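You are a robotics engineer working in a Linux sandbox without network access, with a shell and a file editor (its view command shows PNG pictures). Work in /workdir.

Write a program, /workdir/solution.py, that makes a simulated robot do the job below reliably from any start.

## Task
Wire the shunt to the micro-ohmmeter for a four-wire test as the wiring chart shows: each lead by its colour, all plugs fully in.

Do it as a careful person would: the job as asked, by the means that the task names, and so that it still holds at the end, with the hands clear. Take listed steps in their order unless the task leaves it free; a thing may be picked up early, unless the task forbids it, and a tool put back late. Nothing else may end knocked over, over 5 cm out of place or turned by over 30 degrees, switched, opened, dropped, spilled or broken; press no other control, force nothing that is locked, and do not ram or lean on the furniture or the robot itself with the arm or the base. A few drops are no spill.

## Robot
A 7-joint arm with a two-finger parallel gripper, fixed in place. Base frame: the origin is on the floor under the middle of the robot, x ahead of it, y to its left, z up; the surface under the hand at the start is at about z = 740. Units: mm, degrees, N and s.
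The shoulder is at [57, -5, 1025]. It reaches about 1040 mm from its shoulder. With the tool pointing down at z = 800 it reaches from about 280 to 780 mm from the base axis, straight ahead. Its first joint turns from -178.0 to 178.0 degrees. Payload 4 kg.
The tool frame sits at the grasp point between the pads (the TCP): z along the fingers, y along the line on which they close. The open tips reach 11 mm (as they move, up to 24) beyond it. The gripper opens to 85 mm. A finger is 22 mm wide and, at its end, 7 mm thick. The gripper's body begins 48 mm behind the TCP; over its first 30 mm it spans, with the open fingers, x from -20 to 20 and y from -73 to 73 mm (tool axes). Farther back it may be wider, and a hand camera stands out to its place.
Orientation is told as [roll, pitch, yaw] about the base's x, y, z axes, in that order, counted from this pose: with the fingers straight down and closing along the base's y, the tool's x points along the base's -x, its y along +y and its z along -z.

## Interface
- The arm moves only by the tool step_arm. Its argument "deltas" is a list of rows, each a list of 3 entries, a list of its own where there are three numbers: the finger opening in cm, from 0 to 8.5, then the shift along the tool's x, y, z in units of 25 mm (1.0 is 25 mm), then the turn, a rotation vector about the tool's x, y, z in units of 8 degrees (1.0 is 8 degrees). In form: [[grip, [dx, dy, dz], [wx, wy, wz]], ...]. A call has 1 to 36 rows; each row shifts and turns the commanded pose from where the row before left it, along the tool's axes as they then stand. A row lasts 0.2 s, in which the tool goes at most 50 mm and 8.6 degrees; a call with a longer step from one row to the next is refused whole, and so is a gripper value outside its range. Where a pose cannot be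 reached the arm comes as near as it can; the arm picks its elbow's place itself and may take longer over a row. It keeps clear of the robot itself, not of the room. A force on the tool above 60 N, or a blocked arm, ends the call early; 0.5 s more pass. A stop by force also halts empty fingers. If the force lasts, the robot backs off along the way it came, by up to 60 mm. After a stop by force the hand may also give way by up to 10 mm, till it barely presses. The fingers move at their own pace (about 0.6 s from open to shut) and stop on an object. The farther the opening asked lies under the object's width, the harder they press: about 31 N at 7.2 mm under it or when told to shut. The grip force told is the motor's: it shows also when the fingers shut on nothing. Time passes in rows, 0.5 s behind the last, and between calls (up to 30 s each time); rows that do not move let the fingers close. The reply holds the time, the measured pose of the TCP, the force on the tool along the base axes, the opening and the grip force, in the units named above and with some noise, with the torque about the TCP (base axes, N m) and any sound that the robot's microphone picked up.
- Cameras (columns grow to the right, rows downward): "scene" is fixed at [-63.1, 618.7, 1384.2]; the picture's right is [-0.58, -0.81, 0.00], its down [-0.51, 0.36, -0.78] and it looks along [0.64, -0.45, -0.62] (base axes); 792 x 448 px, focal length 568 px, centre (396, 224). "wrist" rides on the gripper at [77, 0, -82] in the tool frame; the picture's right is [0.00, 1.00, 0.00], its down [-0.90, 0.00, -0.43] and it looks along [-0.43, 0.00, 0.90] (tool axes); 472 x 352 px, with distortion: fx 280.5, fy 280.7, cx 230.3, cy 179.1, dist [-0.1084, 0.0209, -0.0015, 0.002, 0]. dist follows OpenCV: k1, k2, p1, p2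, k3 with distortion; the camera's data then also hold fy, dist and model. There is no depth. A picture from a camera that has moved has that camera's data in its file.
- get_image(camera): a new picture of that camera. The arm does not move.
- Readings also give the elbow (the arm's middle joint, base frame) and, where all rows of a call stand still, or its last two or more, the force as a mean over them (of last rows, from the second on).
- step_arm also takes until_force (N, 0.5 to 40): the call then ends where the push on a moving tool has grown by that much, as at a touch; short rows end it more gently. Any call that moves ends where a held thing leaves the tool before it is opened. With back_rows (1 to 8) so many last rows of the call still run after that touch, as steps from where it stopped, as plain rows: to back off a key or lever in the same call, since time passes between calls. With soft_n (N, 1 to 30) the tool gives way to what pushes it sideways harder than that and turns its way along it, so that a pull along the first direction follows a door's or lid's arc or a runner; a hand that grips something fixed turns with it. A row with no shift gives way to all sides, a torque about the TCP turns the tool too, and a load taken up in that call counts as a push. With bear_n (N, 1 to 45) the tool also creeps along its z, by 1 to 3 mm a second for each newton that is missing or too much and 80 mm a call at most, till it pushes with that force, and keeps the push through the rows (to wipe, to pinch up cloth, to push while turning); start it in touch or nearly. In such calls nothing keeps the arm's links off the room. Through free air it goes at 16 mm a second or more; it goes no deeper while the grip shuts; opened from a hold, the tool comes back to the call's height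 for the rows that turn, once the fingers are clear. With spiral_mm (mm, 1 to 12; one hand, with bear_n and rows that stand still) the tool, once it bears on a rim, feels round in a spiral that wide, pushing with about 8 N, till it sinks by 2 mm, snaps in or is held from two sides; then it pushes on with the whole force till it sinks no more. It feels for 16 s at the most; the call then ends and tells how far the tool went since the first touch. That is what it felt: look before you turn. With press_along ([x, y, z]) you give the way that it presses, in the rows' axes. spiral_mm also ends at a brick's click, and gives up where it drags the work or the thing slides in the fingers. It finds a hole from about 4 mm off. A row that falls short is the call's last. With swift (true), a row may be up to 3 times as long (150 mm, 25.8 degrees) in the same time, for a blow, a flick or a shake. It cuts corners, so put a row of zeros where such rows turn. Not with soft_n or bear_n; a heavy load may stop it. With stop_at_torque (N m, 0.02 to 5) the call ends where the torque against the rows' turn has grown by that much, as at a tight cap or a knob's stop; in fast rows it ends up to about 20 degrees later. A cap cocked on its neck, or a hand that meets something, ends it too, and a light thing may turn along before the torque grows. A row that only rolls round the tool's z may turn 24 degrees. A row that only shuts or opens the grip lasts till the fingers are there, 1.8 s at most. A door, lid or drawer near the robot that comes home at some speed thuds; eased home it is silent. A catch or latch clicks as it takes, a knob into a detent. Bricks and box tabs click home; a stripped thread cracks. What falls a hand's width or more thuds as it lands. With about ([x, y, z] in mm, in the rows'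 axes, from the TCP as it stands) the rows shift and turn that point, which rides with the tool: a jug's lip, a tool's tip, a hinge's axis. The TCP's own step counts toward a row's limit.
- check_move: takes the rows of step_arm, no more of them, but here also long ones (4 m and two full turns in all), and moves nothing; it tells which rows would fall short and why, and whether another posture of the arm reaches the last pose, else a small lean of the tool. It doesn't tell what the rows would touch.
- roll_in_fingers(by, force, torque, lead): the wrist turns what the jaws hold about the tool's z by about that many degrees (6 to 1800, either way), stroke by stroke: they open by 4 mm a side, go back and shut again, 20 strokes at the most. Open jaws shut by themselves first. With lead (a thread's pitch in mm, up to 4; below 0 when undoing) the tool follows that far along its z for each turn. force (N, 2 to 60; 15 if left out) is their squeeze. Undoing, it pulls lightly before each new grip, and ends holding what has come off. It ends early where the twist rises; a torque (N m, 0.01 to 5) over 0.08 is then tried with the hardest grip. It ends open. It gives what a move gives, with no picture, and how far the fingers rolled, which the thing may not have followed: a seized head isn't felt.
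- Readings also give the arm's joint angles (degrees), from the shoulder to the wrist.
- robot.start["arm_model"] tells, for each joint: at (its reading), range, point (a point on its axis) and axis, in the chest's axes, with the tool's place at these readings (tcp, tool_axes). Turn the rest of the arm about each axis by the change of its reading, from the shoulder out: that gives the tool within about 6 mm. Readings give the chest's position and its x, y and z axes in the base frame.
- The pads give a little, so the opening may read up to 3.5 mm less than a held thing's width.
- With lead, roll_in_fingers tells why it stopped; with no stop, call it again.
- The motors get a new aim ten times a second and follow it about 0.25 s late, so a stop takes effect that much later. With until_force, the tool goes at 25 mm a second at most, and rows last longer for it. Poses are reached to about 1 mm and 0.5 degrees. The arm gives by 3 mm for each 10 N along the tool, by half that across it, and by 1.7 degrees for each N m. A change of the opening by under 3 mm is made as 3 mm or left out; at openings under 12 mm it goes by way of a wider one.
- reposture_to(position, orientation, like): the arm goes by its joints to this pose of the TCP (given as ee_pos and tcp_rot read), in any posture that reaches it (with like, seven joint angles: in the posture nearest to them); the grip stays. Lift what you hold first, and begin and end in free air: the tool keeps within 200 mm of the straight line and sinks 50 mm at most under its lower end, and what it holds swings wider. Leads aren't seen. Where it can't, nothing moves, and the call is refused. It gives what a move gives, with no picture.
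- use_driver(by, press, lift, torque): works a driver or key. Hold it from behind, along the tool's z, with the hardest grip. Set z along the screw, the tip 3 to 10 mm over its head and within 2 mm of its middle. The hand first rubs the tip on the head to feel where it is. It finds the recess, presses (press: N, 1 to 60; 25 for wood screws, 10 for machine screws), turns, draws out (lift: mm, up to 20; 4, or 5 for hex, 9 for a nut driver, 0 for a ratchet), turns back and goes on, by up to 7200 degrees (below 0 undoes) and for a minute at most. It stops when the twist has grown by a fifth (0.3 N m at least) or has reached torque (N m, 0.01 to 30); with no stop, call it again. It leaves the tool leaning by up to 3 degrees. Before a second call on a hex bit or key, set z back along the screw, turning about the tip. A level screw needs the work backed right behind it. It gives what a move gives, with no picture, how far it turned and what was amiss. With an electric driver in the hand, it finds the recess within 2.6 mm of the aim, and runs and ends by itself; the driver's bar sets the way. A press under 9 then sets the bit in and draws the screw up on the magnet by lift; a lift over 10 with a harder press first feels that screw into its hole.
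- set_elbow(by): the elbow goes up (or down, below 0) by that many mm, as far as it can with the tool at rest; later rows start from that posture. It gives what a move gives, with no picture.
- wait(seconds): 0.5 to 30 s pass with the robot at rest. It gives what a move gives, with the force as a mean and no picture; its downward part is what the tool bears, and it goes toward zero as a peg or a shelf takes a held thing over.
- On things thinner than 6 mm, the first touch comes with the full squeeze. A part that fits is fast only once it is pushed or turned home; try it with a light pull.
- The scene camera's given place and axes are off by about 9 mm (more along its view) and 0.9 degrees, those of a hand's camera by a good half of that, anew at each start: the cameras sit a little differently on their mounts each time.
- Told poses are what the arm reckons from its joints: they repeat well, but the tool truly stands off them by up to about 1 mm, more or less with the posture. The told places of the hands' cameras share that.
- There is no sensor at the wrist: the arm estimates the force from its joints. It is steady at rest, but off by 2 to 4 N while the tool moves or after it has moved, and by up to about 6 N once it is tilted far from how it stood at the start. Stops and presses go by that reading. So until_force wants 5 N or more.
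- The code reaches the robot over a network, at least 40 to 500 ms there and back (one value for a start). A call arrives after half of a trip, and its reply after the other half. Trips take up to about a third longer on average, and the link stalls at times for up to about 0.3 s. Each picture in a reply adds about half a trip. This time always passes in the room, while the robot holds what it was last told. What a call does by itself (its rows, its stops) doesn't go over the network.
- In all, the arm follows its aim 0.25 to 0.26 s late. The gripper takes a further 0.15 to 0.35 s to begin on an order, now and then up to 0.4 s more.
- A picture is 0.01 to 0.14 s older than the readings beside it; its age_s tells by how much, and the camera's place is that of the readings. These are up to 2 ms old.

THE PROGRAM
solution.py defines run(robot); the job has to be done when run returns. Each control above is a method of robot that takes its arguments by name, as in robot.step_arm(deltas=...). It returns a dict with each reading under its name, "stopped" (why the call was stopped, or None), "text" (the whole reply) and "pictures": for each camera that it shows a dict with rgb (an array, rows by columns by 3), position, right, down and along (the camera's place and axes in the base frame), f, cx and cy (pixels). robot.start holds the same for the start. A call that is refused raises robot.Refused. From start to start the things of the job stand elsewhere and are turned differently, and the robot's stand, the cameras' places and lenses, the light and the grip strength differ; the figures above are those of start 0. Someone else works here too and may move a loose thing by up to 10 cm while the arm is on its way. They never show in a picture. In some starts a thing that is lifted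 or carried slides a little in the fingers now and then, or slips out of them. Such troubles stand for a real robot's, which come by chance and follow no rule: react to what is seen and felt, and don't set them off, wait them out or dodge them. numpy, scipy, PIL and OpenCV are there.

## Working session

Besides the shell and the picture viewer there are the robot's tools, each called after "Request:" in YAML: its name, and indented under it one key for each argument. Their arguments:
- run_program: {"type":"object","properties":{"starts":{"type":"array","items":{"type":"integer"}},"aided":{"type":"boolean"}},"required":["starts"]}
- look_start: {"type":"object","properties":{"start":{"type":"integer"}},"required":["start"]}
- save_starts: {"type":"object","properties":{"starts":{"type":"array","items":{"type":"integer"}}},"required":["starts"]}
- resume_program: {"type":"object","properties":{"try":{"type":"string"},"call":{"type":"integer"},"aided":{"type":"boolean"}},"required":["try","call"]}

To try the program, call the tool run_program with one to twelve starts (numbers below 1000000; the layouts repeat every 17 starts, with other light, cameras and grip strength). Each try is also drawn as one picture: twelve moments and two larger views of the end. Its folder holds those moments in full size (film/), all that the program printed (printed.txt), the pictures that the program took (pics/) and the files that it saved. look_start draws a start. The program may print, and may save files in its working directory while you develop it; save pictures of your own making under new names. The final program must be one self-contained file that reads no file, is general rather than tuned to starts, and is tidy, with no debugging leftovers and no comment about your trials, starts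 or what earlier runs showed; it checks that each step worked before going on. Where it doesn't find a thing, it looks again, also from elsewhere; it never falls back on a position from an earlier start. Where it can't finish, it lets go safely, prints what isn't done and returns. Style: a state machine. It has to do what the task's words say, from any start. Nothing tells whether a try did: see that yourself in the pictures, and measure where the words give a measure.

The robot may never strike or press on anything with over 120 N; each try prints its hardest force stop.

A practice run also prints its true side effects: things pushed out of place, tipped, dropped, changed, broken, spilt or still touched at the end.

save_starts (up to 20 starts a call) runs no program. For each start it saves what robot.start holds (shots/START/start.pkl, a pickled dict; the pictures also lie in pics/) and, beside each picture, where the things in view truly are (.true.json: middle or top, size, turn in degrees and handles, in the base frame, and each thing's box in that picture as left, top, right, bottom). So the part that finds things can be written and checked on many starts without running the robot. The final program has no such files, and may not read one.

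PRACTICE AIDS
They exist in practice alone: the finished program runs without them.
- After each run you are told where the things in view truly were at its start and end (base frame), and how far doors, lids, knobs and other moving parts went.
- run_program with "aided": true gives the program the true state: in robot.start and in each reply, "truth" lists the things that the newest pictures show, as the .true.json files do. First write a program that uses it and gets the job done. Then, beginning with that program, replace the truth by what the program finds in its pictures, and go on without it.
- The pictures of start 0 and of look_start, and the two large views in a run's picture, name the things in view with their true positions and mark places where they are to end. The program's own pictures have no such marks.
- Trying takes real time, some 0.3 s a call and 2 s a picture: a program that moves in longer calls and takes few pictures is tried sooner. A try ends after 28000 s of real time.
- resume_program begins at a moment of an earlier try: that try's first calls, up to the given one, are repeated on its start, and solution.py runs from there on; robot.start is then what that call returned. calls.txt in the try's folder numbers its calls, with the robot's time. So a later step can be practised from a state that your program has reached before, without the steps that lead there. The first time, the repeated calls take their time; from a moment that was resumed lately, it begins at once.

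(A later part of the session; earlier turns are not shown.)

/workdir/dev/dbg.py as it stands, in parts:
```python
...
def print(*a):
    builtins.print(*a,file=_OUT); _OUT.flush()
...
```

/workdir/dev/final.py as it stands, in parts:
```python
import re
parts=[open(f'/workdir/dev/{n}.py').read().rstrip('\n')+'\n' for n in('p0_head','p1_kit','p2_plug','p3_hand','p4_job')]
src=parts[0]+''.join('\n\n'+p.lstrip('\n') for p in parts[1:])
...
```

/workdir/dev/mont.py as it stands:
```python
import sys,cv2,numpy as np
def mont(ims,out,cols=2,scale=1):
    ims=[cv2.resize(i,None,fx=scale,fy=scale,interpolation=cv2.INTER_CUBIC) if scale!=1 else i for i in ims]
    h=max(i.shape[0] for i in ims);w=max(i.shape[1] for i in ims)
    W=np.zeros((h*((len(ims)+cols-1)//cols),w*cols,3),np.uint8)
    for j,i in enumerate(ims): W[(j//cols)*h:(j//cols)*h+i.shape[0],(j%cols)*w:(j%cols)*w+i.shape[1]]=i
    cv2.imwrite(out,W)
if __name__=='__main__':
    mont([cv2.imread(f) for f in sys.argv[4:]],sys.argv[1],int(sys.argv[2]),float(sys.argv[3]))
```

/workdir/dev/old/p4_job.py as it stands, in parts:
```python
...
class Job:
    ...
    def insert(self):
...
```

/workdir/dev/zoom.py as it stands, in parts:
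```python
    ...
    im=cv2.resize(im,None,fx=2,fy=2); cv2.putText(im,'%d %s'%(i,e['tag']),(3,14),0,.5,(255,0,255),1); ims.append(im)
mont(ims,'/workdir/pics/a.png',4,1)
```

```bash
cd /workdir; cat runs/026_start124/printed.txt; grep -v "s step_arm$\|s check_move$\|s get_image$\|s reposture_to$" runs/026_start124/calls.txt | head; awk '{c=substr($4,1,1); if(c=="g") printf " G%d ",$1; else printf "%s",c}' runs/026_start124/calls.txt; echo; echo; awk '{c=substr($4,1,1); if(c=="g") printf " G%d ",$1; else printf "%s",c}' runs/026_start128/calls.txt; python3 - <<'E'
import sys; sys.path.insert(0,'/workdir/dev')
import cv2,glob,json
from mont import mont
ims=[]
for d in sorted(glob.glob('/workdir/runs/026_*')):
    f=sorted(glob.glob(d+'/film/*.png'))[-1]; im=cv2.imread(f)
    cv2.putText(im,d[-3:],(5,30),0,1,(255,0,255),2); ims.append(im)
print(ims[0].shape)
mont(ims,'/workdir/pics/a.png',3,640/ims[0].shape[1])
E
```

```text
All eight plugs are in.
sr G3 cs G6 cs G9 cs G12 cs G15 cs G18 cs G21 cs G24 cs G27 csr G31 cs G34 cs G37 cs G40 cs G43 sssss G49 ssssssssssssssssscs G69 cs G72 cs G75 cs G78 ssssssssssscs G92 cs G95 cs G98 cs G101 sssss G107 sssssssssssssssscs G126 cs G129 cs G132 cs G135 sssss G141 sssssssssssssssscs G160 cs G163 cs G166 cs G169 sssss G175 ssssssssssssssssssssscsssssssssssssscs G214 cs G217 cs G220 cs G223 sssss G229 sssssssssssssssssscsssssssssssssssscsr G268 cs G271 cs G274 cs G277 sssss G283 sssssssssssssscsr G301 cs G304 cs G307 cs G310 sssss G316 sssssssssssssssssssscs G339 cs G342 cs G345 cs G348 sssss G354 ssssssssssssssscs G372 cs G375 cs G378 ccs G382 sr

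sr G3 cs G6 cs G9 cs G12 cs G15 cs G18 cs G21 cs G24 cs G27 csr G31 cs G34 cs G37 cs G40 cs G43 sssss G49 sssssssssssscs G64 cs G67 cs G70 cs G73 ssssssssssscsr G88 cs G91 cs G94 cs G97 sssss G103 ssssssssssssssssscs G123 cs G126 cs G129 cs G132 sssss G138 sssssssssscsr G152 cs G155 cs G158 cs G161 sssss G167 sssssssssssssssscs G186 cs G189 cs G192 cs G195 sssss G201 ssssssssssssssssssssssssssssssssssssssscs G243 cs G246 cs G249 cs G252 ssssssssssscsr G267 cs G270 cs G273 cs G276 sssss G282 ssssssssssssssscs G300 cs G303 cs G306 cs G309 sssss G315 sssssssssssssssscsr G335 cs G338 cs G341 cs G344 ssssssssssscs G358 cs G361 cs G364 cs G367 sssss G373 sssssssssssssssscs G392 cs G395 cs G398 cs G401 sssss G407 ssssssssssssssssssssssssssssccs G439 cs G442 ccs G446 sr(400, 640, 3)
```

View /workdir/pics/a.png

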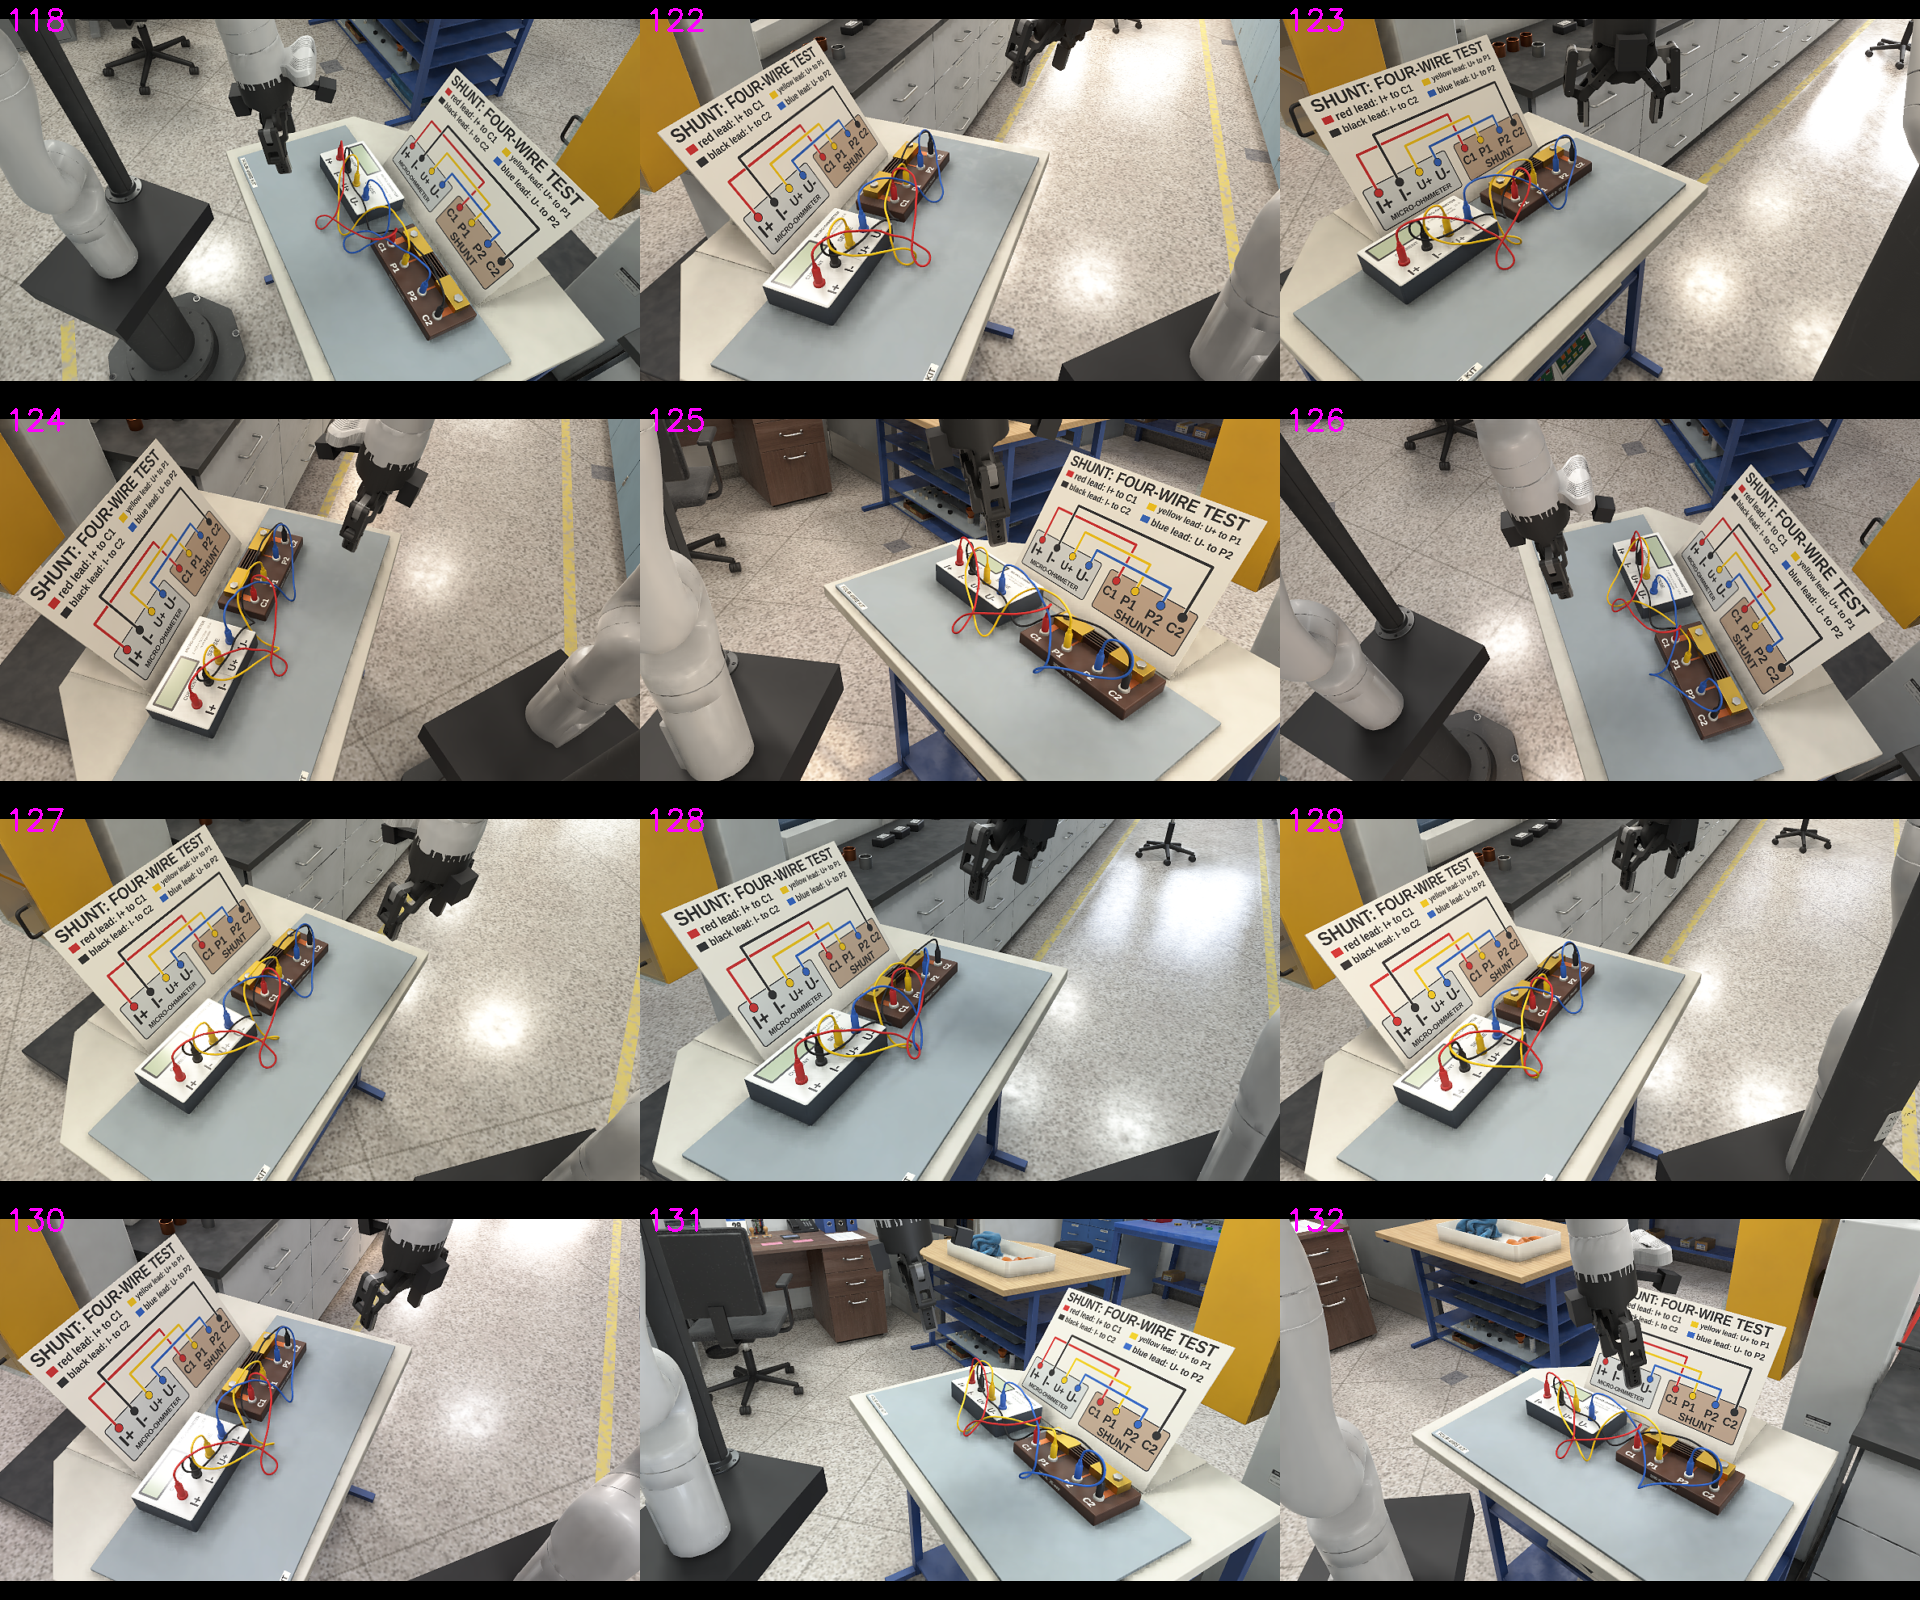

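```bash
cd /workdir; cmp solution.py dev/old/solution_final_v2.py && echo same; cat > solution.py <<'E'
def run(robot):
    s = robot.start
    print(s.get("ee_pos"), s.get("tcp_rot"), s.get("opening"), s.get("stopped"), s["text"].split("chest axes")[-1].split("\n")[1:])
E
```

```text
same
```

Request:
resume_program:
  try: "026_start124"
  call: 209

```text
start 124: the program ran to its end; ended at 336 s after 0 calls; force stops 1, the hardest at 60 N; side effects: kelvin black lead is still touched; picture: runs/027_start124/film.png
truly, at the start (base frame, mm): red test lead middle [534.0, 149.0, 750.0]; red banana plug middle [406.0, 253.0, 754.0], turned 44.0 degrees; red banana plug middle [435.0, 281.0, 754.0], turned -137.0 degrees; black test lead middle [293.0, 515.0, 750.0]; black banana plug middle [392.0, 383.0, 754.0], turned -136.0 degrees; black banana plug middle [421.0, 411.0, 754.0], turned 44.0 degrees; yellow test lead middle [236.0, 460.0, 750.0]; yellow banana plug middle [335.0, 328.0, 754.0], turned -141.0 degrees; yellow banana plug middle [364.0, 355.0, 754.0], turned -137.0 degrees; blue test lead middle [592.0, 204.0, 750.0]; blue banana plug middle [464.0, 309.0, 754.0], turned -136.0 degrees; blue banana plug middle [493.0, 337.0, 754.0], turned -137.0 degrees; mounted shunt middle [624.0, 333.0, 770.0], turned -46.0 degrees; shunt kit board middle [461.0, 377.0, 744.0], turned -46.0 degrees; micro-ohmmeter middle [431.0, 536.0, 775.0], turned -46.0 degrees; wiring chart middle [661.0, 556.0, 873.0], turned -45.0 degrees
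truly, at the end (base frame, mm): red test lead middle [534.0, 149.0, 750.0]; red banana plug middle [406.0, 253.0, 755.0], turned 44.0 degrees; red banana plug middle [435.0, 281.0, 755.0], turned -138.0 degrees; black test lead middle [519.0, 417.0, 818.0]; black banana plug middle [398.0, 536.0, 814.0], turned -82.0 degrees; black banana plug middle [673.0, 255.0, 791.0], turned -91.0 degrees; yellow test lead middle [459.0, 436.0, 817.0]; yellow banana plug middle [430.0, 503.0, 815.0], turned -83.0 degrees; yellow banana plug middle [586.0, 345.0, 791.0], turned -82.0 degrees; blue test lead middle [592.0, 204.0, 750.0]; blue banana plug middle [464.0, 309.0, 755.0], turned 45.0 degrees; blue banana plug middle [493.0, 337.0, 755.0], turned 44.0 degrees; mounted shunt middle [625.0, 333.0, 770.0], turned -46.0 degrees; shunt kit board middle [461.0, 377.0, 744.0], turned -46.0 degrees; wiring chart middle [661.0, 556.0, 873.0], turned -45.0 degrees; micro-ohmmeter middle [431.0, 536.0, 775.0], turned -46.0 degrees
[586.6, 344.7, 833.1] [-0.7, -0.6, 88.5] 24.1 None ['stops so far: 1, the hardest at 60 N']
```

Request:
resume_program:
  try: "026_start124"
  call: 261

```text
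start 124: the program ran to its end; ended at 417 s after 0 calls; force stops 0; side effects: kelvin blue lead a is still touched; kelvin black lead is still touched; kelvin blue lead is still touched; picture: runs/028_start124/film.png
truly, at the start (base frame, mm): red test lead middle [534.0, 149.0, 750.0]; red banana plug middle [406.0, 253.0, 754.0], turned 44.0 degrees; red banana plug middle [435.0, 281.0, 754.0], turned -137.0 degrees; black test lead middle [293.0, 515.0, 750.0]; black banana plug middle [392.0, 383.0, 754.0], turned -136.0 degrees; black banana plug middle [421.0, 411.0, 754.0], turned 44.0 degrees; yellow test lead middle [236.0, 460.0, 750.0]; yellow banana plug middle [335.0, 328.0, 754.0], turned -141.0 degrees; yellow banana plug middle [364.0, 355.0, 754.0], turned -137.0 degrees; blue test lead middle [592.0, 204.0, 750.0]; blue banana plug middle [464.0, 309.0, 754.0], turned -136.0 degrees; blue banana plug middle [493.0, 337.0, 754.0], turned -137.0 degrees; mounted shunt middle [624.0, 333.0, 770.0], turned -46.0 degrees; shunt kit board middle [461.0, 377.0, 744.0], turned -46.0 degrees; micro-ohmmeter middle [431.0, 536.0, 775.0], turned -46.0 degrees; wiring chart middle [661.0, 556.0, 873.0], turned -45.0 degrees
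truly, at the end (base frame, mm): red test lead middle [534.0, 149.0, 750.0]; red banana plug middle [406.0, 253.0, 754.0], turned 45.0 degrees; red banana plug middle [435.0, 281.0, 754.0], turned -137.0 degrees; black test lead middle [520.0, 418.0, 818.0]; black banana plug middle [398.0, 536.0, 814.0], turned -82.0 degrees; black banana plug middle [673.0, 255.0, 790.0], turned -90.0 degrees; yellow test lead middle [459.0, 436.0, 817.0]; yellow banana plug middle [430.0, 503.0, 814.0], turned -82.0 degrees; yellow banana plug middle [586.0, 345.0, 791.0], turned -81.0 degrees; blue test lead middle [640.0, 220.0, 779.0]; blue banana plug middle [635.0, 294.0, 791.0], turned 0.0 degrees; blue banana plug middle [494.0, 336.0, 754.0], turned -136.0 degrees; mounted shunt middle [625.0, 333.0, 770.0], turned -46.0 degrees; shunt kit board middle [461.0, 377.0, 744.0], turned -46.0 degrees; wiring chart middle [661.0, 556.0, 873.0], turned -45.0 degrees; micro-ohmmeter middle [431.0, 536.0, 775.0], turned -46.0 degrees
[635.6, 294.3, 833.8] [0.0, 0.3, 8.5] 8.1 None ['stops so far: 1, the hardest at 60 N']
```

```bash
cd /workdir; cp dev/old/solution_final_v2.py solution.py; cmp solution.py runs/026_start132/solution.py && echo "final file restored"
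```

```text
final file restored
```

```bash
cd /workdir; cat > solution.py <<'E'
def run(robot):
    s = robot.start
    print(s.get("ee_pos"), s.get("tcp_rot"), s.get("opening"), s.get("stopped"), s["text"].split("chest axes")[-1].split("\n")[1:])
E
```

```text
(no output)
```

Request:
resume_program:
  try: "026_start124"
  call: 201

```text
start 124: the program ran to its end; ended at 326 s after 0 calls; force stops 0; side effects: kelvin yellow lead b is still touched; kelvin black lead is still touched; kelvin yellow lead is still touched; picture: runs/029_start124/film.png
truly, at the start (base frame, mm): red test lead middle [534.0, 149.0, 750.0]; red banana plug middle [406.0, 253.0, 754.0], turned 44.0 degrees; red banana plug middle [435.0, 281.0, 754.0], turned -137.0 degrees; black test lead middle [293.0, 515.0, 750.0]; black banana plug middle [392.0, 383.0, 754.0], turned -136.0 degrees; black banana plug middle [421.0, 411.0, 754.0], turned 44.0 degrees; yellow test lead middle [236.0, 460.0, 750.0]; yellow banana plug middle [335.0, 328.0, 754.0], turned -141.0 degrees; yellow banana plug middle [364.0, 355.0, 754.0], turned -137.0 degrees; blue test lead middle [592.0, 204.0, 750.0]; blue banana plug middle [464.0, 309.0, 754.0], turned -136.0 degrees; blue banana plug middle [493.0, 337.0, 754.0], turned -137.0 degrees; mounted shunt middle [624.0, 333.0, 770.0], turned -46.0 degrees; shunt kit board middle [461.0, 377.0, 744.0], turned -46.0 degrees; micro-ohmmeter middle [431.0, 536.0, 775.0], turned -46.0 degrees; wiring chart middle [661.0, 556.0, 873.0], turned -45.0 degrees
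truly, at the end (base frame, mm): red test lead middle [534.0, 149.0, 750.0]; red banana plug middle [406.0, 253.0, 755.0], turned 44.0 degrees; red banana plug middle [435.0, 281.0, 755.0], turned -138.0 degrees; black test lead middle [518.0, 417.0, 818.0]; black banana plug middle [398.0, 536.0, 814.0], turned -82.0 degrees; black banana plug middle [673.0, 255.0, 790.0], turned -91.0 degrees; yellow test lead middle [460.0, 436.0, 818.0]; yellow banana plug middle [430.0, 503.0, 814.0], turned -84.0 degrees; yellow banana plug middle [587.0, 345.0, 795.0], turned -82.0 degrees; blue test lead middle [592.0, 204.0, 750.0]; blue banana plug middle [464.0, 309.0, 755.0], turned 47.0 degrees; blue banana plug middle [493.0, 337.0, 755.0], turned 46.0 degrees; mounted shunt middle [625.0, 333.0, 770.0], turned -46.0 degrees; shunt kit board middle [461.0, 377.0, 744.0], turned -46.0 degrees; wiring chart middle [661.0, 556.0, 873.0], turned -45.0 degrees; micro-ohmmeter middle [431.0, 536.0, 775.0], turned -46.0 degrees
[586.9, 345.1, 838.2] [0.0, 0.0, 88.5] 8.4 None []
```

```bash
cd /workdir; cp dev/old/solution_final_v2.py solution.py; cmp solution.py runs/026_start132/solution.py && python3 -m py_compile solution.py && echo "final file restored"; wc -l solution.py; tail -8 solution.py
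```

```text
final file restored
1372 solution.py

    def finish(self):
        self.go_home()
        return None


def run(robot):
    Job(robot).run()
```

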